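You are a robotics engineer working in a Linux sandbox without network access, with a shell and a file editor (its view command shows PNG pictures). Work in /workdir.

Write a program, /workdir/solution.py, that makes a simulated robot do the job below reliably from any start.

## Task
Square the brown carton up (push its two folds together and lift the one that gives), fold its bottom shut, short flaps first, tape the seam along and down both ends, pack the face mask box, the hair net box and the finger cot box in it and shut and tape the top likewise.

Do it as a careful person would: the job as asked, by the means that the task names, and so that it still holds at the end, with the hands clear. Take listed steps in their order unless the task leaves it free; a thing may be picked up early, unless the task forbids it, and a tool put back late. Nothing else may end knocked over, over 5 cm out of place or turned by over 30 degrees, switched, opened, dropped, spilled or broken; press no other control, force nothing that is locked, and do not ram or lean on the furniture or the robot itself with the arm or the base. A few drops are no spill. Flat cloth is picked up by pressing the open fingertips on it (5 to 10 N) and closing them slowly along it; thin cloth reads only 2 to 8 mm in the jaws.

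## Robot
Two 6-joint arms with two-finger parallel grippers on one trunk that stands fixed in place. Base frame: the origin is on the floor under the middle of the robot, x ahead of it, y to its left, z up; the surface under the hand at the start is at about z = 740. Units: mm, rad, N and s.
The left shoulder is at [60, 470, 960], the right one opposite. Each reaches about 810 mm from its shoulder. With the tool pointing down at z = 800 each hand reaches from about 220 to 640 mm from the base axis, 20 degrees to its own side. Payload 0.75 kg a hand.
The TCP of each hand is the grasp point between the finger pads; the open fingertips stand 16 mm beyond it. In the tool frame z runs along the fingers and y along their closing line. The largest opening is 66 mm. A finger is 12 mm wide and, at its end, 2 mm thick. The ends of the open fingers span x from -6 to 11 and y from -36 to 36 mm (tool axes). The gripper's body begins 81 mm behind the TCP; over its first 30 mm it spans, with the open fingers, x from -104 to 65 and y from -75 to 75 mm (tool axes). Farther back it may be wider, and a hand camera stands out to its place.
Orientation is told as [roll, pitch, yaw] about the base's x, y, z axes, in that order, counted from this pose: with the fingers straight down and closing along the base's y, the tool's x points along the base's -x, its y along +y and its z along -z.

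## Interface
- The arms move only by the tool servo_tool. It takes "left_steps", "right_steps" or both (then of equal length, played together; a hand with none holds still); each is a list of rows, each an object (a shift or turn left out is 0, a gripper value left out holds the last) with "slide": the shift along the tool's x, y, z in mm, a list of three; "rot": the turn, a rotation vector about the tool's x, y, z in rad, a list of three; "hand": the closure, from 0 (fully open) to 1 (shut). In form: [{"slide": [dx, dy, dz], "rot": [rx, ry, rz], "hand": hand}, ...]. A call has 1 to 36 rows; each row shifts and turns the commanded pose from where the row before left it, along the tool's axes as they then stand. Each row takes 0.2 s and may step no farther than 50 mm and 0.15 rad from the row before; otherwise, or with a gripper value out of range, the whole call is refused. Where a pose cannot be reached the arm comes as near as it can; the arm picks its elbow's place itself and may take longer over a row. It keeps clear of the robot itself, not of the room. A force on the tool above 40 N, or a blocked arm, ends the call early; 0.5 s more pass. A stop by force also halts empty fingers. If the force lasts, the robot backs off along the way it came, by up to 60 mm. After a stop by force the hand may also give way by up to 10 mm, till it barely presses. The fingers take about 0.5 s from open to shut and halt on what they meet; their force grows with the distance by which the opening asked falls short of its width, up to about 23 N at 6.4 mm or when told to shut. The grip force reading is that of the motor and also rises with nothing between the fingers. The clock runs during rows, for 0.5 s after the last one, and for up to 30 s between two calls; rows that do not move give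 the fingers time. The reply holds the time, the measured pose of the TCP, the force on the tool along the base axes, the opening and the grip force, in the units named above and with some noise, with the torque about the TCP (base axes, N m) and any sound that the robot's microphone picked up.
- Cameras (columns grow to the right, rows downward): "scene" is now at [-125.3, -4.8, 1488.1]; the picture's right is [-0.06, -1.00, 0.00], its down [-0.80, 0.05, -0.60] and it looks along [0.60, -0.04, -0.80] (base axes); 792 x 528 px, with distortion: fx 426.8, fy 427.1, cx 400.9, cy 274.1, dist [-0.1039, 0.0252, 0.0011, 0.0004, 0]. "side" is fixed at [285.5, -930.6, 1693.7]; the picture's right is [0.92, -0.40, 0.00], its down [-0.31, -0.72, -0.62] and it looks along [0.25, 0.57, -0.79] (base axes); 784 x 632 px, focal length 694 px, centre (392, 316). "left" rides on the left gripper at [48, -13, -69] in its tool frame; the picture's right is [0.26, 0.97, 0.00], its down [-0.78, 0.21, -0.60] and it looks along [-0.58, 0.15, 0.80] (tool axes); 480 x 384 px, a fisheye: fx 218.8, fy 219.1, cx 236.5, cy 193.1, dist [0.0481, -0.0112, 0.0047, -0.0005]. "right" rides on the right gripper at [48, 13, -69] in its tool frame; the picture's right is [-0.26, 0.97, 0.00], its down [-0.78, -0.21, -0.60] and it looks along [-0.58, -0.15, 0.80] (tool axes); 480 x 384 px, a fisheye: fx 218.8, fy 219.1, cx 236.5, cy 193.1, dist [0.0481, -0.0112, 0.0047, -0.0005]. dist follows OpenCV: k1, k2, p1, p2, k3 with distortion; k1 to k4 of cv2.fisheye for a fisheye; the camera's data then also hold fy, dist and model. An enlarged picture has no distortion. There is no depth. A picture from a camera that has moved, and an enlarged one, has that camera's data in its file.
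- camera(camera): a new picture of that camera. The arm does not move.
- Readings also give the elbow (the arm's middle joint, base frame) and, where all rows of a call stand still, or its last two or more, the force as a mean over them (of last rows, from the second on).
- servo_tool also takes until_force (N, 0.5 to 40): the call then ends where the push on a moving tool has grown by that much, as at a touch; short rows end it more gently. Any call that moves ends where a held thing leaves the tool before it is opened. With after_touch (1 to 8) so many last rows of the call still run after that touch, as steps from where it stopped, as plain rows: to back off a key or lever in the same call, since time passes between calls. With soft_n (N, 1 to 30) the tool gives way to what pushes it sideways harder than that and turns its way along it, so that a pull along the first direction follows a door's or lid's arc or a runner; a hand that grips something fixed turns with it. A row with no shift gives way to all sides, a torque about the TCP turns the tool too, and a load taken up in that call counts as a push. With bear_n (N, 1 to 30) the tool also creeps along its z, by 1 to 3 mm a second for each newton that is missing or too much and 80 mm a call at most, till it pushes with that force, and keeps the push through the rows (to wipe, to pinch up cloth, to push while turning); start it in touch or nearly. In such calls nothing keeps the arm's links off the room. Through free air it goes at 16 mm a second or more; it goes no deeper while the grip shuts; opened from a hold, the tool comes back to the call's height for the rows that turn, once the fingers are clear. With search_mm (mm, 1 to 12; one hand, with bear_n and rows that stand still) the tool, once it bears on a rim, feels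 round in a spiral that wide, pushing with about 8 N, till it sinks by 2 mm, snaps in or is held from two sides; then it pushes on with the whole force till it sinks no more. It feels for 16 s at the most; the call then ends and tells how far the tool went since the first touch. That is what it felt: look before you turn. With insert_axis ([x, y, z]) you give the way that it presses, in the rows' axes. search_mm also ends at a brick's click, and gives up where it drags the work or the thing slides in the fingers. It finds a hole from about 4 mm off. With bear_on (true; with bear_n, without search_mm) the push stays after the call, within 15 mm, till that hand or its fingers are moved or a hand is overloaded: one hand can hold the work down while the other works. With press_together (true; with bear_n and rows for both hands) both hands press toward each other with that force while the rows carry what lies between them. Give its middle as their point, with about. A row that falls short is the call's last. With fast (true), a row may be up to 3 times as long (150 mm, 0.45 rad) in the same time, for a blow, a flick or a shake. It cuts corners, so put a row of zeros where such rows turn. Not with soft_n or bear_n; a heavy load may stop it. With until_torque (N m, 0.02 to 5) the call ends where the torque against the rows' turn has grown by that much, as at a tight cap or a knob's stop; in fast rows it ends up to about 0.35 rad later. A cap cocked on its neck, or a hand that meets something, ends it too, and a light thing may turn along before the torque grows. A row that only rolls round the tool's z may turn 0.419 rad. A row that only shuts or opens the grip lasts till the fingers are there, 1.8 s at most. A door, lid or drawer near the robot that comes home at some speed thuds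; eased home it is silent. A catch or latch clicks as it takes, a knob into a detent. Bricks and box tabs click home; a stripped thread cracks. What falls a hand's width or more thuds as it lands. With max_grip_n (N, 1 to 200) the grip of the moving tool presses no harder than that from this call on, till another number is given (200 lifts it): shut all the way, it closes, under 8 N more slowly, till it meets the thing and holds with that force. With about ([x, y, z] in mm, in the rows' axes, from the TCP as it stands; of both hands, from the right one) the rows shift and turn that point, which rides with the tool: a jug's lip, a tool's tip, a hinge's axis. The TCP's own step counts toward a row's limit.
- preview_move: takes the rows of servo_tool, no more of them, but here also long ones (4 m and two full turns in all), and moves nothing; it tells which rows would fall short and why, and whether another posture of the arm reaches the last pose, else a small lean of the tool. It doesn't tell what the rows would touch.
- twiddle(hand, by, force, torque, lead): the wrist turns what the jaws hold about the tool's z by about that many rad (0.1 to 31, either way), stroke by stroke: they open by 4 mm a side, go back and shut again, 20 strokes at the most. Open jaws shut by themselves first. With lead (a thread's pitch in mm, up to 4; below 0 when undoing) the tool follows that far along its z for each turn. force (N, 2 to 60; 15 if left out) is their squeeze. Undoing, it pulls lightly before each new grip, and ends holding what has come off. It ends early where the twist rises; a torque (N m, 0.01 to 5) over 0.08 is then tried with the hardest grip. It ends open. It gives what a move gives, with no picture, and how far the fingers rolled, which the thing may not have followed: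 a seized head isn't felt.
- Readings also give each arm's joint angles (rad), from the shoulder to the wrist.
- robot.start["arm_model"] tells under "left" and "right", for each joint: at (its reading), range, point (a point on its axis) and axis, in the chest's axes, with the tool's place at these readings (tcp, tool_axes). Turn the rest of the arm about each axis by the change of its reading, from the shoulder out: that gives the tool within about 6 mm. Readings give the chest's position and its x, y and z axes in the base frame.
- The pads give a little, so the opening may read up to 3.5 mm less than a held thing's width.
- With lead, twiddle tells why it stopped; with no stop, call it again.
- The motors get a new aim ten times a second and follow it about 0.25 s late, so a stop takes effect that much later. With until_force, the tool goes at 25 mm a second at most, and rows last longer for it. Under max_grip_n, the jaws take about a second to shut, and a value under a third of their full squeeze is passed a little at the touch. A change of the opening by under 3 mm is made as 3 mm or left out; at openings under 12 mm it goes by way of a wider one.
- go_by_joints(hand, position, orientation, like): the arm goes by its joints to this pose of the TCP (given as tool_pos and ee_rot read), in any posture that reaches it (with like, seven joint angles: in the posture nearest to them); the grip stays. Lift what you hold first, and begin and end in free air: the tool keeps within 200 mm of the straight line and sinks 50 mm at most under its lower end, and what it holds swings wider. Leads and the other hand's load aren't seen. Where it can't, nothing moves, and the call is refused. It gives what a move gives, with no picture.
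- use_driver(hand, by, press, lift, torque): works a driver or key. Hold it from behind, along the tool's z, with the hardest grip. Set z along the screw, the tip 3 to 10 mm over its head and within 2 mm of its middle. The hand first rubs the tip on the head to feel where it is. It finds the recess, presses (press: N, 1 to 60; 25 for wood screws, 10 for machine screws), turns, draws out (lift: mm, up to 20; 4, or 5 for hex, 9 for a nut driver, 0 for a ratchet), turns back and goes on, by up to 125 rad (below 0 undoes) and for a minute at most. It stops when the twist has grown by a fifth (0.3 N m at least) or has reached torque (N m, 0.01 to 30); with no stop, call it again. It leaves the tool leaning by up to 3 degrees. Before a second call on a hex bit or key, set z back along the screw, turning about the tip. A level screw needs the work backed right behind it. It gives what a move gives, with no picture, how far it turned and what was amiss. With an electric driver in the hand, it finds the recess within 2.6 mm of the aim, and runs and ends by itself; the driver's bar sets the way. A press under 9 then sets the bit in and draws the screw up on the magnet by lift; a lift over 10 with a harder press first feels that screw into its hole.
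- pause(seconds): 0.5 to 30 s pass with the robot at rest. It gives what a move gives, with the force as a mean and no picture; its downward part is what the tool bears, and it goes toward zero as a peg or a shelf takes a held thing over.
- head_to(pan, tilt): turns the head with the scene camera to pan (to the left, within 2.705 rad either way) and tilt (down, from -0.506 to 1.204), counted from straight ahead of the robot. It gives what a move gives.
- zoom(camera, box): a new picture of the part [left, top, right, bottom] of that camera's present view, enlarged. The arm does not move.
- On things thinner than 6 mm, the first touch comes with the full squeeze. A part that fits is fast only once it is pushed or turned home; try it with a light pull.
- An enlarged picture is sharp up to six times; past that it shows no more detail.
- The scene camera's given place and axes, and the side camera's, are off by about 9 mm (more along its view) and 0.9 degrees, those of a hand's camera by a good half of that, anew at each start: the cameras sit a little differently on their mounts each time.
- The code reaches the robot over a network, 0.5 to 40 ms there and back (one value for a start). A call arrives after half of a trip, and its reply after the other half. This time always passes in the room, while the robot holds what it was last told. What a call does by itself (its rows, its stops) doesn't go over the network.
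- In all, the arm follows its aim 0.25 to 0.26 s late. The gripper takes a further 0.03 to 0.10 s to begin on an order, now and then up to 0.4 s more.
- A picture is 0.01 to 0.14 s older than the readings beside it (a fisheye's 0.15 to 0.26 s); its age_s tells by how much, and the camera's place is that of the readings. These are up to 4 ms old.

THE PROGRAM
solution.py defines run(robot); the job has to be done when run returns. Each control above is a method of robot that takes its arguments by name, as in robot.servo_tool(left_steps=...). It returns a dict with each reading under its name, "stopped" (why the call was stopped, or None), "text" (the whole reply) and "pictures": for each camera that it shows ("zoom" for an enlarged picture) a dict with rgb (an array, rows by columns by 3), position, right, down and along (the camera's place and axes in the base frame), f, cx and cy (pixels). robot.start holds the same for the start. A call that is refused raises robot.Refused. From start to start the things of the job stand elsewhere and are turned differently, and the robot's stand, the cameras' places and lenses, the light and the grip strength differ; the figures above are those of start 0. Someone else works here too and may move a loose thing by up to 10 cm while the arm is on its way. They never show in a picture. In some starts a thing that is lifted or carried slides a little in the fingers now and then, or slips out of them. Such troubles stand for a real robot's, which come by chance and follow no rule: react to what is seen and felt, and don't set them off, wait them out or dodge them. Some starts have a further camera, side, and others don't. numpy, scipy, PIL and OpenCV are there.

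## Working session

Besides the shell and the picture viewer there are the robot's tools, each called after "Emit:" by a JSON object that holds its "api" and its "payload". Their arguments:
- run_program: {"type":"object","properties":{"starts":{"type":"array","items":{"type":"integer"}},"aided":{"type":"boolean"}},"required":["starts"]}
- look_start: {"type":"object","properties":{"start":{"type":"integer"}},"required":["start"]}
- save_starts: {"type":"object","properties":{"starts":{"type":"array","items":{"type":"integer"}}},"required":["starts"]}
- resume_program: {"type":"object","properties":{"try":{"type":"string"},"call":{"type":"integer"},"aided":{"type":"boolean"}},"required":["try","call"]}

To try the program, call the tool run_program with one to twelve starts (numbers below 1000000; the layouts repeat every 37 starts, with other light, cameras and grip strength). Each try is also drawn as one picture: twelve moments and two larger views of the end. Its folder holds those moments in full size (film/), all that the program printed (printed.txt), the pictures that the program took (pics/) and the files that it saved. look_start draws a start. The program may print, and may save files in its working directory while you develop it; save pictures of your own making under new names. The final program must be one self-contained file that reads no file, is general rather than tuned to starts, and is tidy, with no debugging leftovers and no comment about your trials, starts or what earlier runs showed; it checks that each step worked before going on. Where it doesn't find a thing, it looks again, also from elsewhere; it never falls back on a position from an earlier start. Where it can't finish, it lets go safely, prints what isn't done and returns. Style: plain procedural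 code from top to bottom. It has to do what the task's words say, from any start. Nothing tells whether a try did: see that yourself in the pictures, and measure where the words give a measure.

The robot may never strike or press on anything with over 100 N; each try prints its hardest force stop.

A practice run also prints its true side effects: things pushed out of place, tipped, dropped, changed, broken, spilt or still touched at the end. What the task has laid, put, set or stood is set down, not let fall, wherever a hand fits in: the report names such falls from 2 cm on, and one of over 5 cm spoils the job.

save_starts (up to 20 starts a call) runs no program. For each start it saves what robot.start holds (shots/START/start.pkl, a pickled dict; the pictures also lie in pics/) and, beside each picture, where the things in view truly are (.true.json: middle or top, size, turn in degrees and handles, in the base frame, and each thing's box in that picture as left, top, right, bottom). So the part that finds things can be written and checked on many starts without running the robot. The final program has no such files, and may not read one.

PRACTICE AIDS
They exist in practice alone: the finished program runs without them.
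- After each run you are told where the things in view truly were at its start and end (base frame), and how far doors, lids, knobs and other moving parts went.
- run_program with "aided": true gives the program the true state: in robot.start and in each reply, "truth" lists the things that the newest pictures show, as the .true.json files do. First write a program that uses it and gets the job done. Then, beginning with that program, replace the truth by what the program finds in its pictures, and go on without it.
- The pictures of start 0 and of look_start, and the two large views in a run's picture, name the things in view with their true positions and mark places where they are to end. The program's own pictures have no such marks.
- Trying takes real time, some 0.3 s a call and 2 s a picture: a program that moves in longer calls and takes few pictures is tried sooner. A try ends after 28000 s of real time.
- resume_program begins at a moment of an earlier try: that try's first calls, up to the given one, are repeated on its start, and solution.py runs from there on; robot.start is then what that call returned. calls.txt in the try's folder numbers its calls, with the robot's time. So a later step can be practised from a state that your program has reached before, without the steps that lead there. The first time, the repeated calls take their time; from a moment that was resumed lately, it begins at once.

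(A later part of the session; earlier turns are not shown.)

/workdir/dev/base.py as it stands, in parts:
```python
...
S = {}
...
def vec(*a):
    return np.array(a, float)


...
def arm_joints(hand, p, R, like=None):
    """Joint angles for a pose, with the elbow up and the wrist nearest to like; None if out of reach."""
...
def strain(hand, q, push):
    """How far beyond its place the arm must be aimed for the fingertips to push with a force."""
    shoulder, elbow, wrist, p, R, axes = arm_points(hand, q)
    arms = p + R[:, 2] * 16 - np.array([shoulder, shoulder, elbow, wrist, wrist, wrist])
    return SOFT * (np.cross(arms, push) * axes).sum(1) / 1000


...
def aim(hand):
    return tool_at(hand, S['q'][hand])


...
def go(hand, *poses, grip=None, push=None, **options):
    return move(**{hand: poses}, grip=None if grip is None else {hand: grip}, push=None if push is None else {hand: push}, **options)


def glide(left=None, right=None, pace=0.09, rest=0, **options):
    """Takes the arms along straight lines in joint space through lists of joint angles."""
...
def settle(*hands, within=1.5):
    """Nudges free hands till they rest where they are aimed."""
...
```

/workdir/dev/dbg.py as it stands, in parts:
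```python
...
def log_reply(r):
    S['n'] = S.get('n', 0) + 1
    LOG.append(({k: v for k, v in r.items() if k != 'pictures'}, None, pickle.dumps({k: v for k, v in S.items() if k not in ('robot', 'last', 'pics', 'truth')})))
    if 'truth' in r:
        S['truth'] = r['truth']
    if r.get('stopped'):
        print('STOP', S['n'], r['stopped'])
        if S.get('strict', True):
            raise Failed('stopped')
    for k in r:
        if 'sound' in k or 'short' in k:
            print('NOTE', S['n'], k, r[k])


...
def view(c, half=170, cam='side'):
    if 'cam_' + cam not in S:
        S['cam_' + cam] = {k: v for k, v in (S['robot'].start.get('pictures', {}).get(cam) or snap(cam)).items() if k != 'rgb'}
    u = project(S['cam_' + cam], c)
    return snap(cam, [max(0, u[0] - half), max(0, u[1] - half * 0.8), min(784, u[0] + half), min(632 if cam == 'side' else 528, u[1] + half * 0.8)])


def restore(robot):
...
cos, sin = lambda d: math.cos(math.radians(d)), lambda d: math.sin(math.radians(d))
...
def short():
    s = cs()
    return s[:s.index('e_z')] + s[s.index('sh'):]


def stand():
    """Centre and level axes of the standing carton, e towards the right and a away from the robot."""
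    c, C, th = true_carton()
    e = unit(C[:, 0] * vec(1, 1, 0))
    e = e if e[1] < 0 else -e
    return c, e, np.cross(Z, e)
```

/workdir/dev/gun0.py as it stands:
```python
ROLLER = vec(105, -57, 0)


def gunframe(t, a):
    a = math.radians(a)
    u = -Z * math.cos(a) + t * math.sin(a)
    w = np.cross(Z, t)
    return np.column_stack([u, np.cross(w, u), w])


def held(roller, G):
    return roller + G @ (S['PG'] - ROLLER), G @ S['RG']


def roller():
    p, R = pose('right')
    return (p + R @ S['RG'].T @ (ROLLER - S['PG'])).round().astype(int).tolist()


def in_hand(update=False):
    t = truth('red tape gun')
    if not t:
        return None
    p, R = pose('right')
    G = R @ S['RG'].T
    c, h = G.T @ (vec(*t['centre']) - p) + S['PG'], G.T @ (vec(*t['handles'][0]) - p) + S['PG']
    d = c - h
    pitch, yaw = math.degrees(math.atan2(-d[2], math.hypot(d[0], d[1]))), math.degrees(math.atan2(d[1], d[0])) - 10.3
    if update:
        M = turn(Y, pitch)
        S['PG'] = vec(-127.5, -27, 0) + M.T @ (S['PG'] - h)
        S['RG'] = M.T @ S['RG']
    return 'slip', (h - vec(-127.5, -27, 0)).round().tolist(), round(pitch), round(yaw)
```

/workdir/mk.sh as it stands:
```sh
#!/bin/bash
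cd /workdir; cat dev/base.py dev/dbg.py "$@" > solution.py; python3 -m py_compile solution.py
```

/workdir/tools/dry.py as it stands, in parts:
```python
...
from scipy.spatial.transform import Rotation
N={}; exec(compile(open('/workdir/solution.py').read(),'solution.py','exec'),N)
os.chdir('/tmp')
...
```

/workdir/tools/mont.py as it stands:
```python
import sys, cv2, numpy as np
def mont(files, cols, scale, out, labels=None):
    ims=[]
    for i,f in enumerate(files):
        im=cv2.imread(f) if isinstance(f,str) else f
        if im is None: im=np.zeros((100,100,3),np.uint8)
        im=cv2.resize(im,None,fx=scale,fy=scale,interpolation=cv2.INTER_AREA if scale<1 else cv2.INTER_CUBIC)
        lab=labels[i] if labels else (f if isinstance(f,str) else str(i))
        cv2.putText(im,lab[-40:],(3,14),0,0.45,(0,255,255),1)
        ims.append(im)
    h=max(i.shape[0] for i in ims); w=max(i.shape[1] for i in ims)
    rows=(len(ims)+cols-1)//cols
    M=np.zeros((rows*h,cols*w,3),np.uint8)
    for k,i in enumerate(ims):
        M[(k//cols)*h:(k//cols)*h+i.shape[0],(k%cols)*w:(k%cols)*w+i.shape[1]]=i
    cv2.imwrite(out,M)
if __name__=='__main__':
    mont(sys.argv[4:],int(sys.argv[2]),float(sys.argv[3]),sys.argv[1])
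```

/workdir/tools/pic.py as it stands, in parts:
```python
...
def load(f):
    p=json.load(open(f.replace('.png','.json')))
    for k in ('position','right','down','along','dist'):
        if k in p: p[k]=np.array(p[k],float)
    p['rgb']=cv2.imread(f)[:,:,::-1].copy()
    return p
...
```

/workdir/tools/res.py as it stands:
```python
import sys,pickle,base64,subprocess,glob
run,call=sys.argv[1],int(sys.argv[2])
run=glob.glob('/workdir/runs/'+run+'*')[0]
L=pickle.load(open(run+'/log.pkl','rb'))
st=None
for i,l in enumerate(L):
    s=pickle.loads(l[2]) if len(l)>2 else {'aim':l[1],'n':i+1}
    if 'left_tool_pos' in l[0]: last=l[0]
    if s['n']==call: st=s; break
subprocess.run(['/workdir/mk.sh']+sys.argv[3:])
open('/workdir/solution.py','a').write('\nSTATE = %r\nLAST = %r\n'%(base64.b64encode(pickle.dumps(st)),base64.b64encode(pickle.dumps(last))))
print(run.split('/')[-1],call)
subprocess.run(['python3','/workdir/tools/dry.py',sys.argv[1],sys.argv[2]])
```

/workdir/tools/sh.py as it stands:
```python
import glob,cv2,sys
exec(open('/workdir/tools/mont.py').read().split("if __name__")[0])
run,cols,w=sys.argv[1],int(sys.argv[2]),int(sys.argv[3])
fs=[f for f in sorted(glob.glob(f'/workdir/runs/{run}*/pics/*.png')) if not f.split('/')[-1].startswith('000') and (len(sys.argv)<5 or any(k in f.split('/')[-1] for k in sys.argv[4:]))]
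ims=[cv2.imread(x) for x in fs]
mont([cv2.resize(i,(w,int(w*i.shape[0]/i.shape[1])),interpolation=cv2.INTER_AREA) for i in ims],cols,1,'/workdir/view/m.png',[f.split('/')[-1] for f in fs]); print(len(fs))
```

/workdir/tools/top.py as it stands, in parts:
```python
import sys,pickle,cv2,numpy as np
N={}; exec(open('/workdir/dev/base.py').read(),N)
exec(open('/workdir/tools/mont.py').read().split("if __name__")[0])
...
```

View /workdir/view/m.png

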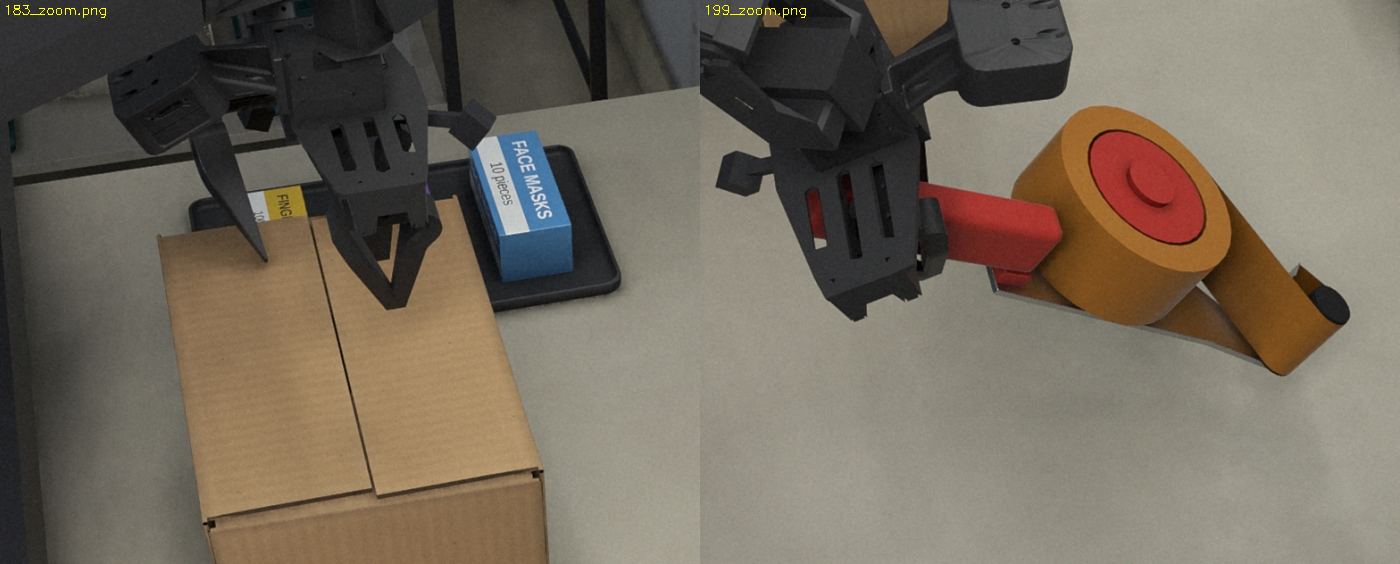

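```bash
cd /workdir && cat > dev/e26.py <<'E'

def test(robot):
    restore(robot)
    c, e, a = stand()
    print(in_hand(True), in_hand()); S['load']['right'] = (0.45, S['RG'].T @ -S['PG'])
    t = -e
    top = c[2] + 52.75
    at = lambda s, h, lam: held(c * vec(1, 1, 0) + t * s + Z * (top + h), gunframe(t, lam))
    p, R = aim('right')
    go('right', (p + Z * 100 + Y * 60, R))
    q = arm_joints('right', *at(-200, -35, 15), vec(0, 0, 0, 0, 9, 0)); print(S['q']['right'].round(2), q.round(2))
    glide(right=[q], pace=0.06, rest=2); view(c + e * 150 + Z * 80, 170); print(in_hand(True)); 
    go('right', at(-160, -45, 15), step=10, rest=2); settle('right'); st('near %s' % (in_hand(),), ['right'])
    look = lambda tag, s=-120: (view(c + t * s + Z * 45, 75), st('%s %s %s' % (tag, roller(), short()[:22]), ['right']))
    look('near')
    go('right', at(-135.5, -45, 15), step=5, rest=2, push=t * 4); look('wall')
    go('right', at(-135.5, -10, 15), step=6, rest=2); look('up')
    go('right', *[at(-123.5 - 12 * cos(k), 12 * sin(k), 15) for k in (0, 45, 90)], step=5, rest=2, push=-Z * 5); look('edge')
    go('right', at(-40, 12, 5), step=8, rest=2); look('top', -80)
E
python3 tools/res.py 050 157 dev/gun0.py dev/e26.py
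```

```text
FAILED the right hand cannot reach [ 472. -272. 1177.]
dry ok 4 calls 10 s
050_start11 157DRY call 160 right limit [-0.1  -0.52  2.04  0.32  0.97  3.12]
```

```bash
cd /workdir && sed -i "s/    if update:/    if update and not (hasattr(S['robot'], 'warned') and S['robot'].n):/" dev/gun0.py && sed -i 's/, 15)/, 3)/g; s/at(-200, -35, 3)/at(-185, -35, 3)/; s/at(-40, 12, 5)/at(-40, 12, 3)/' dev/e26.py && python3 tools/res.py 050 157 dev/gun0.py dev/e26.py
```

```text
dry ok 14 calls 20 s
050_start11 157
```

Emit:
{"api": "resume_program", "payload": {"try": "runs/050_start11", "call": 157, "aided": true}}

```text
start 11: the program ran to its end; ended at 276 s after 15 calls; force stops 0; side effects: carton back bottom is still touched; carton front bottom is still touched; tape gun is still touched; picture: runs/051_start11/film.png
truly, at the start (base frame, mm): brown carton middle [353.0, -135.0, 742.0], turned -90.0 degrees; face mask box middle [528.0, 151.0, 765.0], turned -90.0 degrees; brown carton inside top [308.0, -135.0, 828.0], turned -90.0 degrees; hair net box middle [440.0, 151.0, 763.0], turned -90.0 degrees; finger cot box middle [354.0, 151.0, 761.0], turned -90.0 degrees; order tray middle [440.0, 151.0, 745.0], turned -90.0 degrees; brown carton back wall middle [353.0, -305.0, 752.0], turned to 178.0 degrees (shut 90.0, open 0.0); brown carton left wall middle [353.0, -100.0, 749.0], turned to 2.0 degrees (shut 90.0, open 0.0); brown carton back top flap middle [447.0, -305.0, 752.0], turned to 0.0 degrees (shut 90.0, open 0.0); brown carton back bottom flap middle [259.0, -305.0, 752.0], turned to 0.0 degrees (shut 90.0, open 0.0); brown carton right wall middle [353.0, -340.0, 745.0], turned to 2.0 degrees (shut 90.0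, open 0.0); brown carton front top flap middle [447.0, -135.0, 742.0], turned to 0.0 degrees (shut 90.0, open 0.0); brown carton front bottom flap middle [259.0, -135.0, 742.0], turned to 0.0 degrees (shut 90.0, open 0.0); brown carton left top flap middle [443.0, -100.0, 749.0], turned to 0.0 degrees (shut 90.0, open 0.0); brown carton left bottom flap middle [263.0, -100.0, 749.0], turned to 0.0 degrees (shut 90.0, open 0.0); brown carton right top flap middle [443.0, -340.0, 745.0], turned to -0.0 degrees (shut 90.0, open 0.0)
truly, at the end (base frame, mm): brown carton middle [285.0, -154.0, 876.0], turned -89.0 degrees; face mask box middle [528.0, 151.0, 765.0], turned -90.0 degrees; brown carton inside top [372.0, -153.0, 921.0], turned -89.0 degrees; hair net box middle [440.0, 151.0, 763.0], turned -90.0 degrees; finger cot box middle [354.0, 151.0, 761.0], turned -90.0 degrees; brown carton left bottom flap middle [369.0, -77.0, 923.0], turned to 90.0 degrees (shut 90.0, open 0.0); brown carton left wall middle [370.0, -34.0, 876.0], turned to 88.0 degrees (shut 90.0, open 0.0); brown carton front bottom flap middle [329.0, -154.0, 927.0], turned to 90.2 degrees (shut 90.0, open 0.0); brown carton back bottom flap middle [416.0, -158.0, 927.0], turned to 90.3 degrees (shut 90.0, open 0.0); red tape gun middle [394.0, -299.0, 1077.0], turned -53.0 degrees; brown carton back wall middle [459.0, -157.0, 876.0], turned to 92.0 degrees (shut 90.0, open 0.0); brown carton left top flap middle [370.0, -34.0, 787.0], turned to 0.0 degrees (shut 90.0, open 0.0); brown carton right bottom flap middle [375.0, -234.0, 923.0], turned to 90.0 degrees (shut 90.0, open 0.0); brown carton front top flap middle [286.0, -154.0, 783.0], turned to 0.7 degrees (shut 90.0, open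 0.0); brown carton back top flap middle [459.0, -157.0, 783.0], turned to -0.3 degrees (shut 90.0, open 0.0); brown carton right wall middle [375.0, -277.0, 876.0], turned to 88.0 degrees (shut 90.0, open 0.0)
truly, parts that move: brown carton back wall turns from 90 (shut) to 0 (open) degrees: 178 at the start, 92 to 178 on the way, 92 at the end; brown carton left wall turns from 90 (shut) to 0 (open) degrees: 2 at the start, 2 to 88.1 on the way, 88 at the end; brown carton back top flap turns from 90 (shut) to 0 (open) degrees: 0 at the start, -1.8 to 0.7 on the way, -0.3 at the end; brown carton back bottom flap turns from 90 (shut) to 0 (open) degrees: 0 at the start, 0 to 90.3 on the way, 90.3 at the end; brown carton right wall turns from 90 (shut) to 0 (open) degrees: 2 at the start, 2 to 88.1 on the way, 88 at the end; brown carton front top flap turns from 90 (shut) to 0 (open) degrees: 0 at the start, -0.3 to 2.2 on the way, 0.7 at the end; brown carton front bottom flap turns from 90 (shut) to 0 (open) degrees: 0 at the start, -1.2 to 90.2 on the way, 90.2 at the end; brown carton left top flap turns from 90 (shut) to 0 (open) degrees: 0 at the start, 0 to 0 on the way, 0 at the end
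('slip', [15.0, -1.0, 7.0], 35, 3) ('slip', [15.0, -1.0, 7.0], 35, 3)
[-0.16 -0.42  2.02  0.05  1.23 -0.17] [ 0.55 -0.68  2.44 -1.27  0.53 -1.68]
('slip', [7.0, 0.0, 4.0], 21, 1)
163 near ('slip', [8.0, 0.0, 5.0], 20, 2) | r p[380 -362 1102] e[1 1 0] r0.2 F[0 -1 -3] w21
164 near [370, -321, 884] c[369 -161 876] yaw- | r p[380 -362 1102] e[1 1 0] r0.2 F[0 -1 -3] w21
166 wall [367, -299, 880] c[369 -161 876] yaw- | r p[379 -336 1099] e[1 2 -4] r1.2 F[-1 -5 -6] w21
168 up [366, -297, 914] c[369 -161 876] yaw- | r p[379 -334 1133] e[1 4 -4] r1.8 F[1 -2 -8] w21
170 edge [366, -292, 931] c[370 -161 876] yaw- | r p[381 -328 1149] e[2 -2 -10] r2.2 F[-2 -5 -7] w21
172 top [379, -231, 934] c[372 -156 876] yaw- | r p[387 -256 1155] e[9 -14 -5] r4.7 F[0 -10 -2] w26
```

```bash
cd /workdir && sed -i "s/    if update and not .*/    if update and not ('DRY' in globals() and S['robot'].n):/" dev/gun0.py && sed -i "s/^N={}; exec/N={'DRY':1}; exec/" tools/dry.py && python3 tools/res.py 050 157 dev/gun0.py dev/e26.py
```

```text
dry ok 14 calls 20 s
050_start11 157
```

Emit:
{"api": "resume_program", "payload": {"try": "runs/050_start11", "call": 157, "aided": true}}

```text
start 11: the program ran to its end; ended at 277 s after 17 calls; force stops 0; side effects: carton back bottom is still touched; carton front bottom is still touched; tape gun is still touched; picture: runs/052_start11/film.png
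truly, at the start (base frame, mm): brown carton middle [353.0, -135.0, 742.0], turned -90.0 degrees; face mask box middle [528.0, 151.0, 765.0], turned -90.0 degrees; brown carton inside top [308.0, -135.0, 828.0], turned -90.0 degrees; hair net box middle [440.0, 151.0, 763.0], turned -90.0 degrees; finger cot box middle [354.0, 151.0, 761.0], turned -90.0 degrees; order tray middle [440.0, 151.0, 745.0], turned -90.0 degrees; brown carton back wall middle [353.0, -305.0, 752.0], turned to 178.0 degrees (shut 90.0, open 0.0); brown carton left wall middle [353.0, -100.0, 749.0], turned to 2.0 degrees (shut 90.0, open 0.0); brown carton back top flap middle [447.0, -305.0, 752.0], turned to 0.0 degrees (shut 90.0, open 0.0); brown carton back bottom flap middle [259.0, -305.0, 752.0], turned to 0.0 degrees (shut 90.0, open 0.0); brown carton right wall middle [353.0, -340.0, 745.0], turned to 2.0 degrees (shut 90.0, open 0.0); brown carton front top flap middle [447.0, -135.0, 742.0], turned to 0.0 degrees (shut 90.0, open 0.0); brown carton front bottom flap middle [259.0, -135.0, 742.0], turned to 0.0 degrees (shut 90.0, open 0.0); brown carton left top flap middle [443.0, -100.0, 749.0], turned to 0.0 degrees (shut 90.0, open 0.0); brown carton left bottom flap middle [263.0, -100.0, 749.0], turned to 0.0 degrees (shut 90.0, open 0.0); brown carton right top flap middle [443.0, -340.0, 745.0], turned to -0.0 degrees (shut 90.0, open 0.0)
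truly, at the end (base frame, mm): brown carton middle [283.0, -141.0, 887.0], turned -91.0 degrees; face mask box middle [528.0, 151.0, 765.0], turned -90.0 degrees; brown carton inside top [370.0, -138.0, 931.0], turned -91.0 degrees; hair net box middle [440.0, 151.0, 763.0], turned -90.0 degrees; finger cot box middle [354.0, 151.0, 761.0], turned -90.0 degrees; brown carton left bottom flap middle [370.0, -63.0, 926.0], turned to 90.0 degrees (shut 90.0, open 0.0); brown carton front bottom flap middle [327.0, -137.0, 937.0], turned to 90.3 degrees (shut 90.0, open 0.0); brown carton back bottom flap middle [414.0, -144.0, 937.0], turned to 90.3 degrees (shut 90.0, open 0.0); brown carton left wall middle [372.0, -24.0, 875.0], turned to 88.0 degrees (shut 90.0, open 0.0); red tape gun middle [373.0, -300.0, 1073.0], turned -111.0 degrees; brown carton back wall middle [457.0, -150.0, 887.0], turned to 92.0 degrees (shut 90.0, open 0.0); brown carton right bottom flap middle [370.0, -220.0, 941.0], turned to 90.0 degrees (shut 90.0, open 0.0); brown carton left top flap middle [371.0, -33.0, 786.0], turned to 0.0 degrees (shut 90.0, open 0.0); brown carton front top flap middle [283.0, -150.0, 794.0], turned to 0.5 degrees (shut 90.0, open 0.0); brown carton back top flap middle [456.0, -159.0, 794.0], turned to -0.0 degrees (shut 90.0, open 0.0); brown carton right wall middle [368.0, -267.0, 899.0], turned to 88.0 degrees (shut 90.0, open 0.0)
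truly, parts that move: brown carton back wall turns from 90 (shut) to 0 (open) degrees: 178 at the start, 92 to 178 on the way, 92 at the end; brown carton left wall turns from 90 (shut) to 0 (open) degrees: 2 at the start, 2 to 88 on the way, 88 at the end; brown carton back top flap turns from 90 (shut) to 0 (open) degrees: 0 at the start, -1.3 to 0 on the way, -0 at the end; brown carton back bottom flap turns from 90 (shut) to 0 (open) degrees: 0 at the start, 0 to 90.3 on the way, 90.3 at the end; brown carton right wall turns from 90 (shut) to 0 (open) degrees: 2 at the start, 2 to 88 on the way, 88 at the end; brown carton front top flap turns from 90 (shut) to 0 (open) degrees: 0 at the start, 0 to 1.8 on the way, 0.5 at the end; brown carton front bottom flap turns from 90 (shut) to 0 (open) degrees: 0 at the start, 0 to 90.3 on the way, 90.3 at the end; brown carton left top flap turns from 90 (shut) to 0 (open) degrees: 0 at the start, 0 to 0 on the way, 0 at the end
('slip', [15.0, -1.0, 7.0], 35, 3) ('slip', [0.0, 0.0, 0.0], 1, 0)
[-0.16 -0.42  2.02  0.05  1.23 -0.17] [ 0.34 -0.47  1.96 -0.19  1.03 -2.74]
('slip', [-1.0, 2.0, -2.0], 1, -4)
165 near ('slip', [-0.0, -1.0, 0.0], 0, -3) | r p[382 -361 1105] e[0 0 -1] r0.3 F[2 2 -1] w21
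166 near [369, -322, 883] c[370 -161 876] yaw- | r p[382 -361 1105] e[0 0 -1] r0.3 F[2 2 -1] w21
168 wall [367, -298, 882] c[370 -161 876] yaw- | r p[381 -335 1104] e[0 1 -2] r1.1 F[-3 -4 -8] w21
170 up [367, -297, 917] c[370 -161 876] yaw- | r p[381 -334 1139] e[0 3 -2] r1.1 F[-3 -5 -8] w21
172 edge [366, -294, 933] c[371 -161 876] yaw- | r p[383 -329 1156] e[2 -4 -7] r2.0 F[-4 -3 -7] w21
174 top [376, -242, 929] c[370 -146 887] yaw- | r p[392 -263 1154] e[10 -21 -9] r5.4 F[-3 -13 -6] w24
```

```bash
cd /workdir && python3 tools/sh.py 052 3 520 zoom
```

```text
7
```

View /workdir/view/m.png

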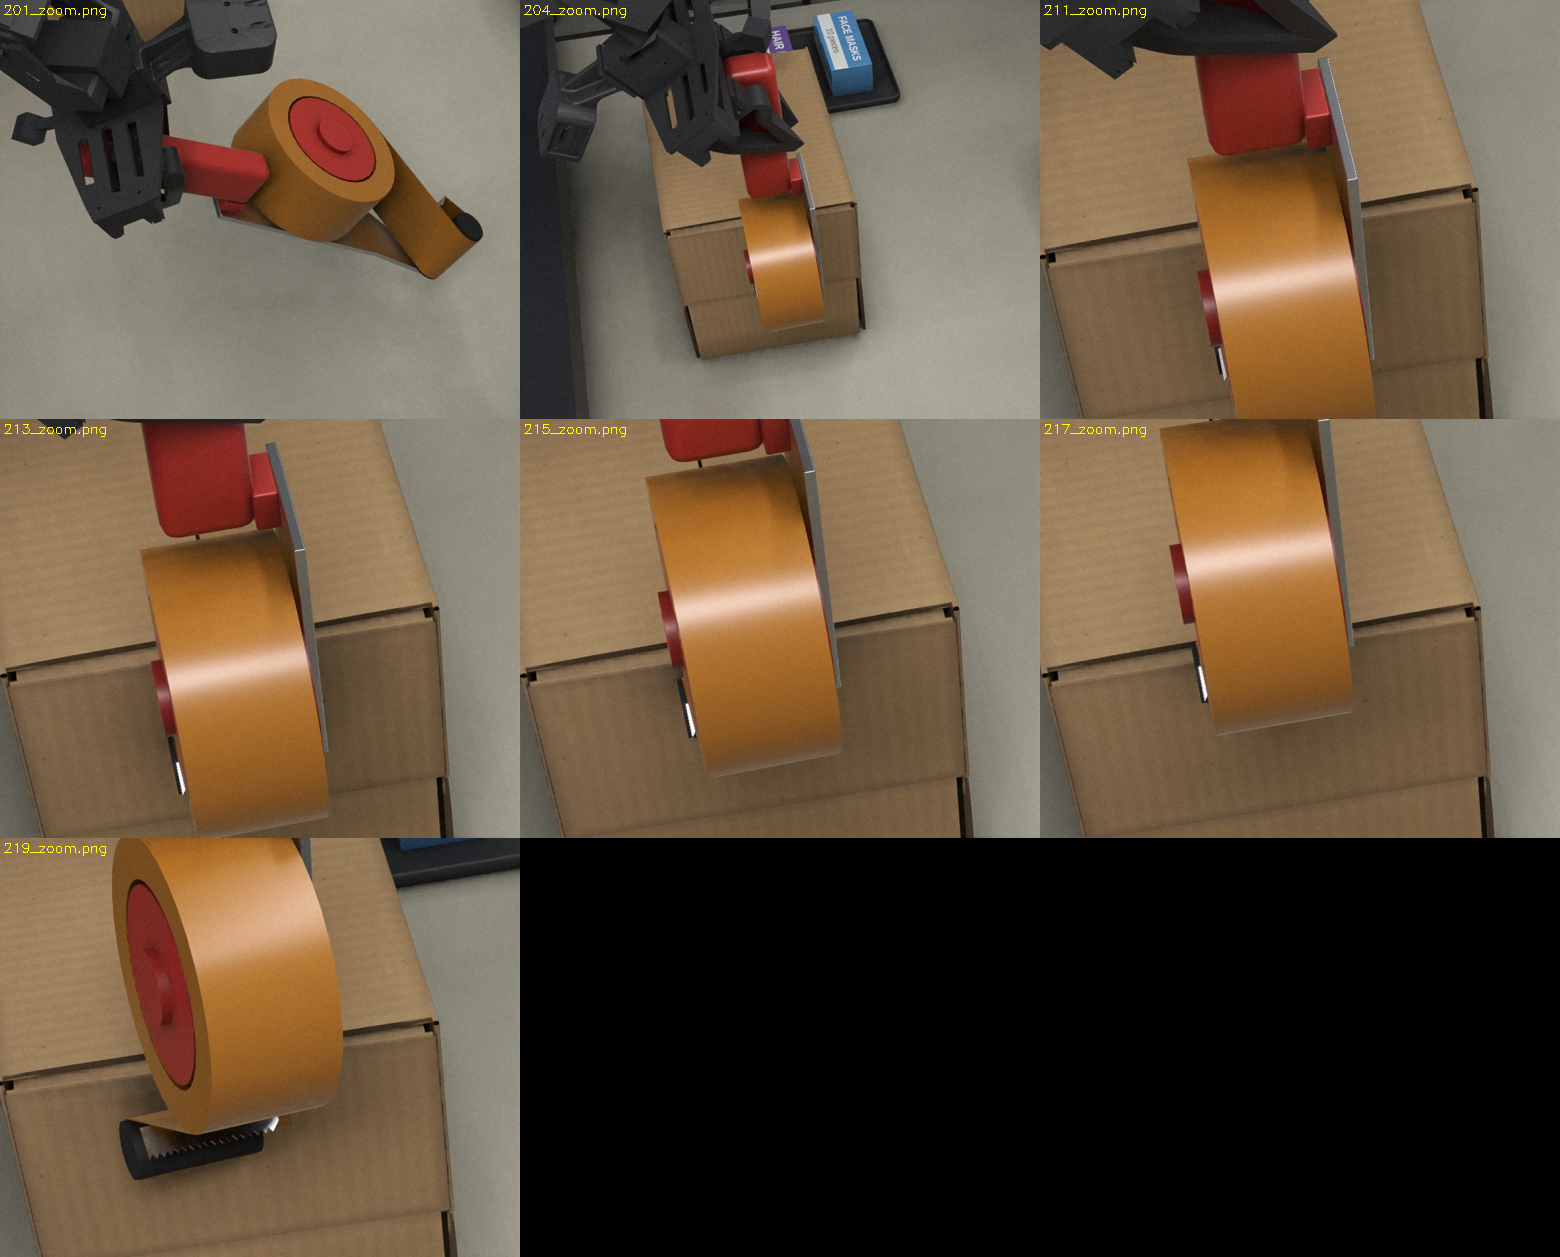

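```bash
cd /workdir && cat > dev/e27.py <<'E'

def test(robot):
    restore(robot)
    c, e, a = stand()
    t = -e
    top = c[2] + 52.75
    at = lambda s, h, lam: held(c * vec(1, 1, 0) + t * s + Z * (top + h), gunframe(t, lam))
    def look(tag, s=-120):
        view(c + t * s + Z * 60, 60, 'scene'); view(c + t * s + Z * 45, 90); st('%s %s %s %s' % (tag, roller(), in_hand(), short()[:18]), ['right'])
    look('start')
    go('right', at(-135.5, 25, 3), step=5, rest=2, push=t * 2); look('high')
    go('right', at(-112, 25, 3), step=5, rest=2); look('over')
    go('right', at(-105, 12, 3), step=5, rest=2, push=t * 3 - Z * 4); look('down')
    go('right', at(-30, 12, 3), step=6, rest=2); look('top', -80)
E
python3 tools/res.py 052 170 dev/gun0.py dev/e27.py
```

```text
dry ok 15 calls 9 s
052_start11 170
```

Emit:
{"api": "resume_program", "payload": {"try": "runs/052_start11", "call": 170, "aided": true}}

```text
start 11: the program ran to its end; ended at 282 s after 15 calls; force stops 0; side effects: carton back bottom is still touched; carton front bottom is still touched; tape gun is still touched; picture: runs/053_start11/film.png
truly, at the start (base frame, mm): brown carton middle [353.0, -135.0, 742.0], turned -90.0 degrees; face mask box middle [528.0, 151.0, 765.0], turned -90.0 degrees; brown carton inside top [308.0, -135.0, 828.0], turned -90.0 degrees; hair net box middle [440.0, 151.0, 763.0], turned -90.0 degrees; finger cot box middle [354.0, 151.0, 761.0], turned -90.0 degrees; order tray middle [440.0, 151.0, 745.0], turned -90.0 degrees; brown carton back wall middle [353.0, -305.0, 752.0], turned to 178.0 degrees (shut 90.0, open 0.0); brown carton left wall middle [353.0, -100.0, 749.0], turned to 2.0 degrees (shut 90.0, open 0.0);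 brown carton back top flap middle [447.0, -305.0, 752.0], turned to 0.0 degrees (shut 90.0, open 0.0); brown carton back bottom flap middle [259.0, -305.0, 752.0], turned to 0.0 degrees (shut 90.0, open 0.0); brown carton right wall middle [353.0, -340.0, 745.0], turned to 2.0 degrees (shut 90.0, open 0.0); brown carton front top flap middle [447.0, -135.0, 742.0], turned to 0.0 degrees (shut 90.0, open 0.0); brown carton front bottom flap middle [259.0, -135.0, 742.0], turned to 0.0 degrees (shut 90.0, open 0.0); brown carton left top flap middle [443.0, -100.0, 749.0], turned to 0.0 degrees (shut 90.0, open 0.0); brown carton left bottom flap middle [263.0, -100.0, 749.0], turned to 0.0 degrees (shut 90.0, open 0.0); brown carton right top flap middle [443.0, -340.0, 745.0], turned to -0.0 degrees (shut 90.0, open 0.0)
truly, at the end (base frame, mm): brown carton middle [284.0, -158.0, 876.0], turned -90.0 degrees; face mask box middle [528.0, 151.0, 765.0], turned -90.0 degrees; brown carton inside top [370.0, -158.0, 921.0], turned -90.0 degrees; hair net box middle [440.0, 151.0, 763.0], turned -90.0 degrees; finger cot box middle [354.0, 151.0, 761.0], turned -90.0 degrees; brown carton left bottom flap middle [369.0, -82.0, 923.0], turned to 90.0 degrees (shut 90.0, open 0.0); brown carton left wall middle [370.0, -39.0, 876.0], turned to 88.0 degrees (shut 90.0, open 0.0); brown carton front bottom flap middle [327.0, -158.0, 927.0], turned to 90.3 degrees (shut 90.0, open 0.0); brown carton back bottom flap middle [414.0, -164.0, 927.0], turned to 90.3 degrees (shut 90.0, open 0.0); red tape gun middle [367.0, -241.0, 1080.0], turned 95.0 degrees; brown carton back wall middle [457.0, -164.0, 876.0], turned to 92.0 degrees (shut 90.0, open 0.0); brown carton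 left top flap middle [370.0, -39.0, 787.0], turned to 0.0 degrees (shut 90.0, open 0.0); brown carton right bottom flap middle [372.0, -240.0, 923.0], turned to 90.0 degrees (shut 90.0, open 0.0); brown carton front top flap middle [284.0, -158.0, 783.0], turned to 1.0 degrees (shut 90.0, open 0.0); brown carton back top flap middle [458.0, -164.0, 783.0], turned to -0.5 degrees (shut 90.0, open 0.0); brown carton right wall middle [370.0, -283.0, 876.0], turned to 88.0 degrees (shut 90.0, open 0.0)
truly, parts that move: brown carton back wall turns from 90 (shut) to 0 (open) degrees: 178 at the start, 92 to 178 on the way, 92 at the end; brown carton left wall turns from 90 (shut) to 0 (open) degrees: 2 at the start, 2 to 88 on the way, 88 at the end; brown carton back top flap turns from 90 (shut) to 0 (open) degrees: 0 at the start, -1.3 to 0 on the way, -0.5 at the end; brown carton back bottom flap turns from 90 (shut) to 0 (open) degrees: 0 at the start, 0 to 90.3 on the way, 90.3 at the end; brown carton right wall turns from 90 (shut) to 0 (open) degrees: 2 at the start, 2 to 88 on the way, 88 at the end; brown carton front top flap turns from 90 (shut) to 0 (open) degrees: 0 at the start, 0 to 1.8 on the way, 1 at the end; brown carton front bottom flap turns from 90 (shut) to 0 (open) degrees: 0 at the start, 0 to 90.3 on the way, 90.3 at the end; brown carton left top flap turns from 90 (shut) to 0 (open) degrees: 0 at the start, 0 to 0 on the way, 0 at the end
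173 start [367, -297, 917] ('slip', [1.0, -2.0, 1.0], 0, 2) c[370 -161 876] | r p[381 -334 1139] e[0 3 -2] r1.1 F[-4 -3 -8] w21
176 high [366, -290, 953] ('slip', [1.0, -2.0, 1.0], 0, 2) c[370 -161 876] | r p[381 -331 1175] e[-1 6 -1] r0.8 F[-4 -2 -8] w21
179 over [366, -270, 952] ('slip', [0.0, -2.0, 1.0], 1, 1) c[370 -161 876] | r p[381 -309 1174] e[-1 5 -2] r1.1 F[-4 -3 -9] w21
182 down [374, -260, 944] ('slip', [0.0, -2.0, 1.0], -1, 1) c[370 -161 876] | r p[384 -301 1166] e[2 5 3] r0.6 F[3 -1 7] w21
185 top [369, -187, 945] ('slip', [1.0, -3.0, 1.0], -1, 1) c[370 -161 876] | r p[381 -229 1166] e[-1 3 3] r0.4 F[-2 -4 0] w21
```

```bash
cd /workdir && python3 tools/sh.py 053 4 400 zoom
```

```text
11
```

View /workdir/view/m.png

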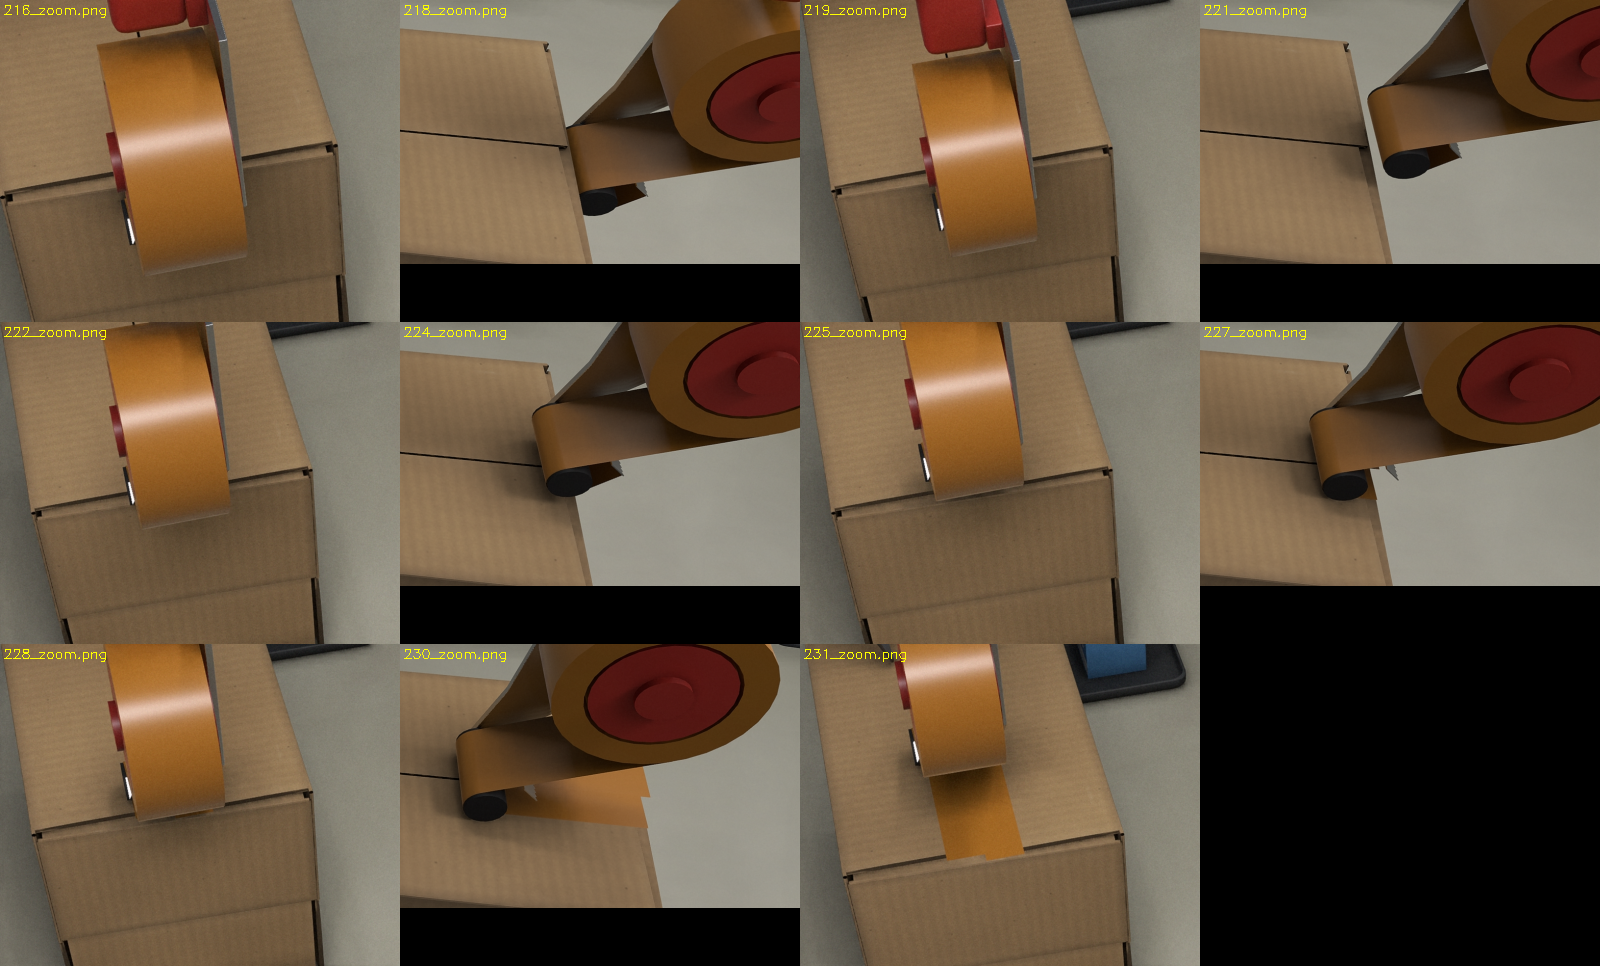

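```bash
cd /workdir; cat > dev/e28.py <<'E'

def test(robot):
    restore(robot)
    c, e, a = stand()
    t = -e
    top = c[2] + 52.75
    at = lambda s, h, lam: held(c * vec(1, 1, 0) + t * s + Z * (top + h), gunframe(t, lam))
    def look(tag, s=-20):
        view(c + t * s + Z * 70, 90, 'scene'); st('%s %s %s' % (tag, roller(), short()[:44]), ['right'])
    go('right', at(20, 12, 3), step=6, rest=2); look('more')
    p, R = aim('left')
    go('left', (p, R), rest=2, push=Z * 0); go('left', (p + Z * 15, R), step=5, rest=2); look('L up')
    go('left', (p + Z * 80 + t * 150, R), rest=2); look('L away')
    go('right', at(20, 30, 3), step=5, rest=2, push=Z * 0); look('lift 18')
    go('right', at(40, 70, 3), step=5, rest=2); look('lift 58')
    go('right', at(60, 100, 3), step=5, rest=2); look('lift 88')
E
python3 tools/res.py 053 185 dev/gun0.py dev/e28.py
```

```text
dry ok 13 calls 14 s
053_start11 185
```

Emit:
{"api": "resume_program", "payload": {"try": "runs/053_start11", "call": 185, "aided": true}}

```text
start 11: the program ran to its end; ended at 296 s after 13 calls; force stops 0; side effects: tape gun is still touched; picture: runs/054_start11/film.png
truly, at the start (base frame, mm): brown carton middle [353.0, -135.0, 742.0], turned -90.0 degrees; face mask box middle [528.0, 151.0, 765.0], turned -90.0 degrees; brown carton inside top [308.0, -135.0, 828.0], turned -90.0 degrees; hair net box middle [440.0, 151.0, 763.0], turned -90.0 degrees; finger cot box middle [354.0, 151.0, 761.0], turned -90.0 degrees; order tray middle [440.0, 151.0, 745.0], turned -90.0 degrees; brown carton back wall middle [353.0, -305.0, 752.0], turned to 178.0 degrees (shut 90.0, open 0.0); brown carton left wall middle [353.0, -100.0, 749.0], turned to 2.0 degrees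 (shut 90.0, open 0.0); brown carton back top flap middle [447.0, -305.0, 752.0], turned to 0.0 degrees (shut 90.0, open 0.0); brown carton back bottom flap middle [259.0, -305.0, 752.0], turned to 0.0 degrees (shut 90.0, open 0.0); brown carton right wall middle [353.0, -340.0, 745.0], turned to 2.0 degrees (shut 90.0, open 0.0); brown carton front top flap middle [447.0, -135.0, 742.0], turned to 0.0 degrees (shut 90.0, open 0.0); brown carton front bottom flap middle [259.0, -135.0, 742.0], turned to 0.0 degrees (shut 90.0, open 0.0); brown carton left top flap middle [443.0, -100.0, 749.0], turned to 0.0 degrees (shut 90.0, open 0.0); brown carton left bottom flap middle [263.0, -100.0, 749.0], turned to 0.0 degrees (shut 90.0, open 0.0); brown carton right top flap middle [443.0, -340.0, 745.0], turned to -0.0 degrees (shut 90.0, open 0.0)
truly, at the end (base frame, mm): brown carton middle [284.0, -158.0, 876.0], turned -90.0 degrees; face mask box middle [528.0, 151.0, 765.0], turned -90.0 degrees; brown carton inside top [370.0, -158.0, 921.0], turned -90.0 degrees; hair net box middle [440.0, 151.0, 763.0], turned -90.0 degrees; finger cot box middle [354.0, 151.0, 761.0], turned -90.0 degrees; red tape gun middle [370.0, -154.0, 1164.0], turned 84.0 degrees; brown carton left wall middle [370.0, -39.0, 876.0], turned to 88.0 degrees (shut 90.0, open 0.0); brown carton left bottom flap middle [369.0, -82.0, 923.0], turned to 90.0 degrees (shut 90.0, open 0.0); brown carton front bottom flap middle [327.0, -158.0, 927.0], turned to 90.3 degrees (shut 90.0, open 0.0); brown carton left top flap middle [370.0, -39.0, 787.0], turned to 0.0 degrees (shut 90.0, open 0.0); brown carton back bottom flap middle [414.0, -164.0, 927.0], turned to 90.3 degrees (shut 90.0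, open 0.0); order tray middle [440.0, 151.0, 745.0], turned -90.0 degrees; brown carton back wall middle [457.0, -164.0, 876.0], turned to 92.0 degrees (shut 90.0, open 0.0); brown carton right bottom flap middle [372.0, -240.0, 923.0], turned to 90.0 degrees (shut 90.0, open 0.0); brown carton front top flap middle [284.0, -158.0, 783.0], turned to 1.0 degrees (shut 90.0, open 0.0); brown carton back top flap middle [458.0, -164.0, 783.0], turned to -0.5 degrees (shut 90.0, open 0.0)
truly, parts that move: brown carton back wall turns from 90 (shut) to 0 (open) degrees: 178 at the start, 92 to 178 on the way, 92 at the end; brown carton left wall turns from 90 (shut) to 0 (open) degrees: 2 at the start, 2 to 88 on the way, 88 at the end; brown carton back top flap turns from 90 (shut) to 0 (open) degrees: 0 at the start, -0.7 to 0 on the way, -0.5 at the end; brown carton back bottom flap turns from 90 (shut) to 0 (open) degrees: 0 at the start, 0 to 90.3 on the way, 90.3 at the end; brown carton right wall turns from 90 (shut) to 0 (open) degrees: 2 at the start, 2 to 88 on the way, 88 at the end; brown carton front top flap turns from 90 (shut) to 0 (open) degrees: 0 at the start, 0 to 1.2 on the way, 1 at the end; brown carton front bottom flap turns from 90 (shut) to 0 (open) degrees: 0 at the start, 0 to 90.3 on the way, 90.3 at the end; brown carton left top flap turns from 90 (shut) to 0 (open) degrees: 0 at the start, 0 to 0 on the way, 0 at the end
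187 more [370, -137, 945] c[370 -161 876] yaw-90 sh88 B90/90/90/90 T | r p[381 -178 1167] e[-1 3 4] r0.5 F[-1 -5 -1] w21
190 L up [370, -136, 945] c[370 -161 876] yaw-90 sh88 B90/90/90/90 T | r p[382 -178 1167] e[-1 4 4] r0.5 F[-2 -5 1] w21
192 L away [370, -136, 945] c[370 -161 876] yaw-90 sh88 B90/90/90/90 T | r p[382 -178 1167] e[-1 4 4] r0.5 F[-1 -3 0] w21
194 lift 18 [364, -138, 956] c[370 -161 876] yaw-90 sh88 B90/90/90/90 T | r p[380 -177 1178] e[-3 5 -3] r1.1 F[-4 -4 -8] w21
196 lift 58 [369, -122, 998] c[370 -161 876] yaw-90 sh88 B90/90/90/90 T | r p[383 -161 1220] e[0 0 -1] r0.5 F[-3 -6 -11] w21
198 lift 88 [371, -102, 1030] c[370 -161 876] yaw-90 sh88 B90/90/90/90 T | r p[384 -142 1252] e[1 0 1] r0.2 F[-1 -2 -4] w21
```

```bash
cd /workdir && python3 tools/sh.py 054 4 400 zoom
```

```text
7
```

View /workdir/view/m.png

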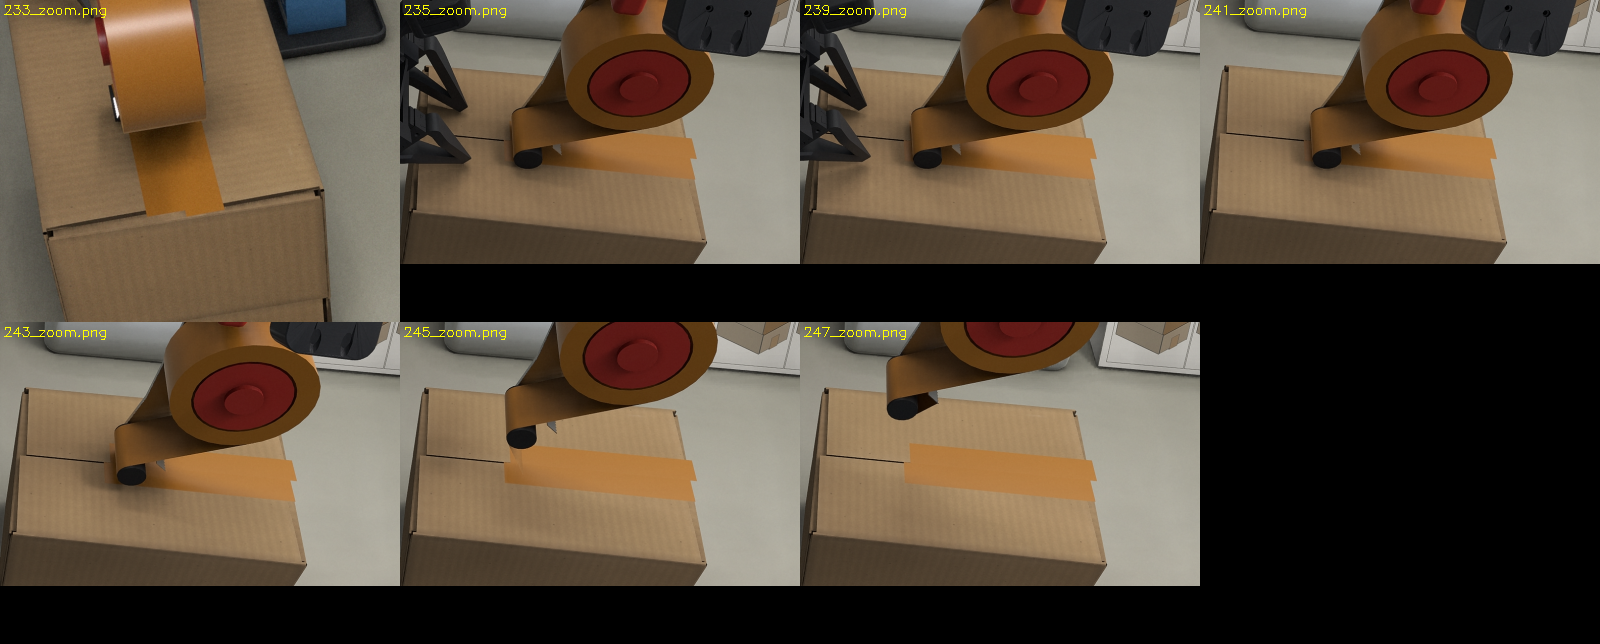

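```bash
cd /workdir
python3 - <<'E'
s=open('dev/base.py').read()
s=s.replace("arms = p + R[:, 2] * 16 - np.array","arms = p + R @ S.get('point', {}).get(hand, Z * 16) - np.array")
open('dev/base.py','w').write(s)
import pickle
for l in pickle.load(open('/workdir/runs/054_start11/log.pkl','rb')):
    if 'ound' in l[0].get('text','') or 'heard' in l[0].get('text',''): print(l[0]['text'][-200:])
E
cat > dev/e29.py <<'E'

def test(robot):
    restore(robot)
    c, e, a = stand()
    t = -e
    top = c[2] + 52.75
    S['point'] = {'right': S['RG'].T @ (ROLLER - S['PG'])}
    at = lambda s, h, lam: held(c * vec(1, 1, 0) + t * s + Z * (top + h), gunframe(t, lam))
    def look(tag, s=-120):
        view(c + t * s + Z * 30, 60, 'scene'); st('%s %s %s' % (tag, roller(), short()[:24]), ['right'])
    go('right', at(-145, -70, 8), step=8, rest=2)
    for F in (1, 2, 4):
        go('right', at(-135.5, -70, 8), step=4, rest=2, push=t * F); look('F%d' % F)
    go('right', at(-135.5, -40, 8), step=5, rest=2); look('-40')
    go('right', at(-135.5, -8, 8), step=5, rest=2); look('-8')
    go('right', at(-137, 8, 4), at(-132, 22, 0), step=5, rest=1, push=Z * 0)
    go('right', at(-119, 20, -5), step=5, rest=1)
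    go('right', at(-117, 12, -10), step=5, rest=2, push=-Z * 2); look('on')
    go('right', at(-20, 12, -25), step=8, rest=2); look('top')
    view(c + Z * 30 - t * 100, 100)
E
python3 tools/res.py 052 166 dev/gun0.py dev/e29.py
```

```text
 a turn about the tool's z of: [5.061, -0.873]
chest position: [-0.2, -0.2, 960.2]
chest axes: [[1.0, 0.0, 0.0003], [0.0, 1.0, 0.0], [-0.0003, 0.0, 1.0]]
head pan, tilt: [0.113, 0.815]
heard: rip, rip
allow a turn about the tool's z of: [5.236, -0.698]
chest position: [0.0, -0.2, 960.2]
chest axes: [[1.0, 0.0, -0.0001], [0.0, 1.0, 0.0], [0.0001, 0.0, 1.0]]
head pan, tilt: [0.113, 0.815]
heard: snap
dry ok 19 calls 22 s
052_start11 166
```

```bash
cd /workdir && python3 - <<'E'
import pickle,glob
for run in ('052','053','054'):
  for l in pickle.load(open(glob.glob('/workdir/runs/%s*/log.pkl'%run)[0],'rb')):
    if 'heard' in l[0].get('text',''): print(run,pickle.loads(l[2])['n'],l[0].get('heard'),l[0]['text'].split('heard')[-1])
print(list(l[0].keys()))
s=open('dev/dbg.py').read()
s=s.replace("if 'sound' in k or 'short' in k:","if 'heard' in k or 'short' in k:")
open('dev/dbg.py','w').write(s)
E
python3 tools/res.py 052 166 dev/gun0.py dev/e29.py
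```

```text
052 173 rip : rip
053 180 rip : rip
053 183 rip, rip : rip, rip
054 186 rip, rip : rip, rip
054 197 snap : snap
['stopped', 'text', '3.53 times; it has an f, cx and cy of its own', 'truth']
dry ok 19 calls 22 s
052_start11 166
```

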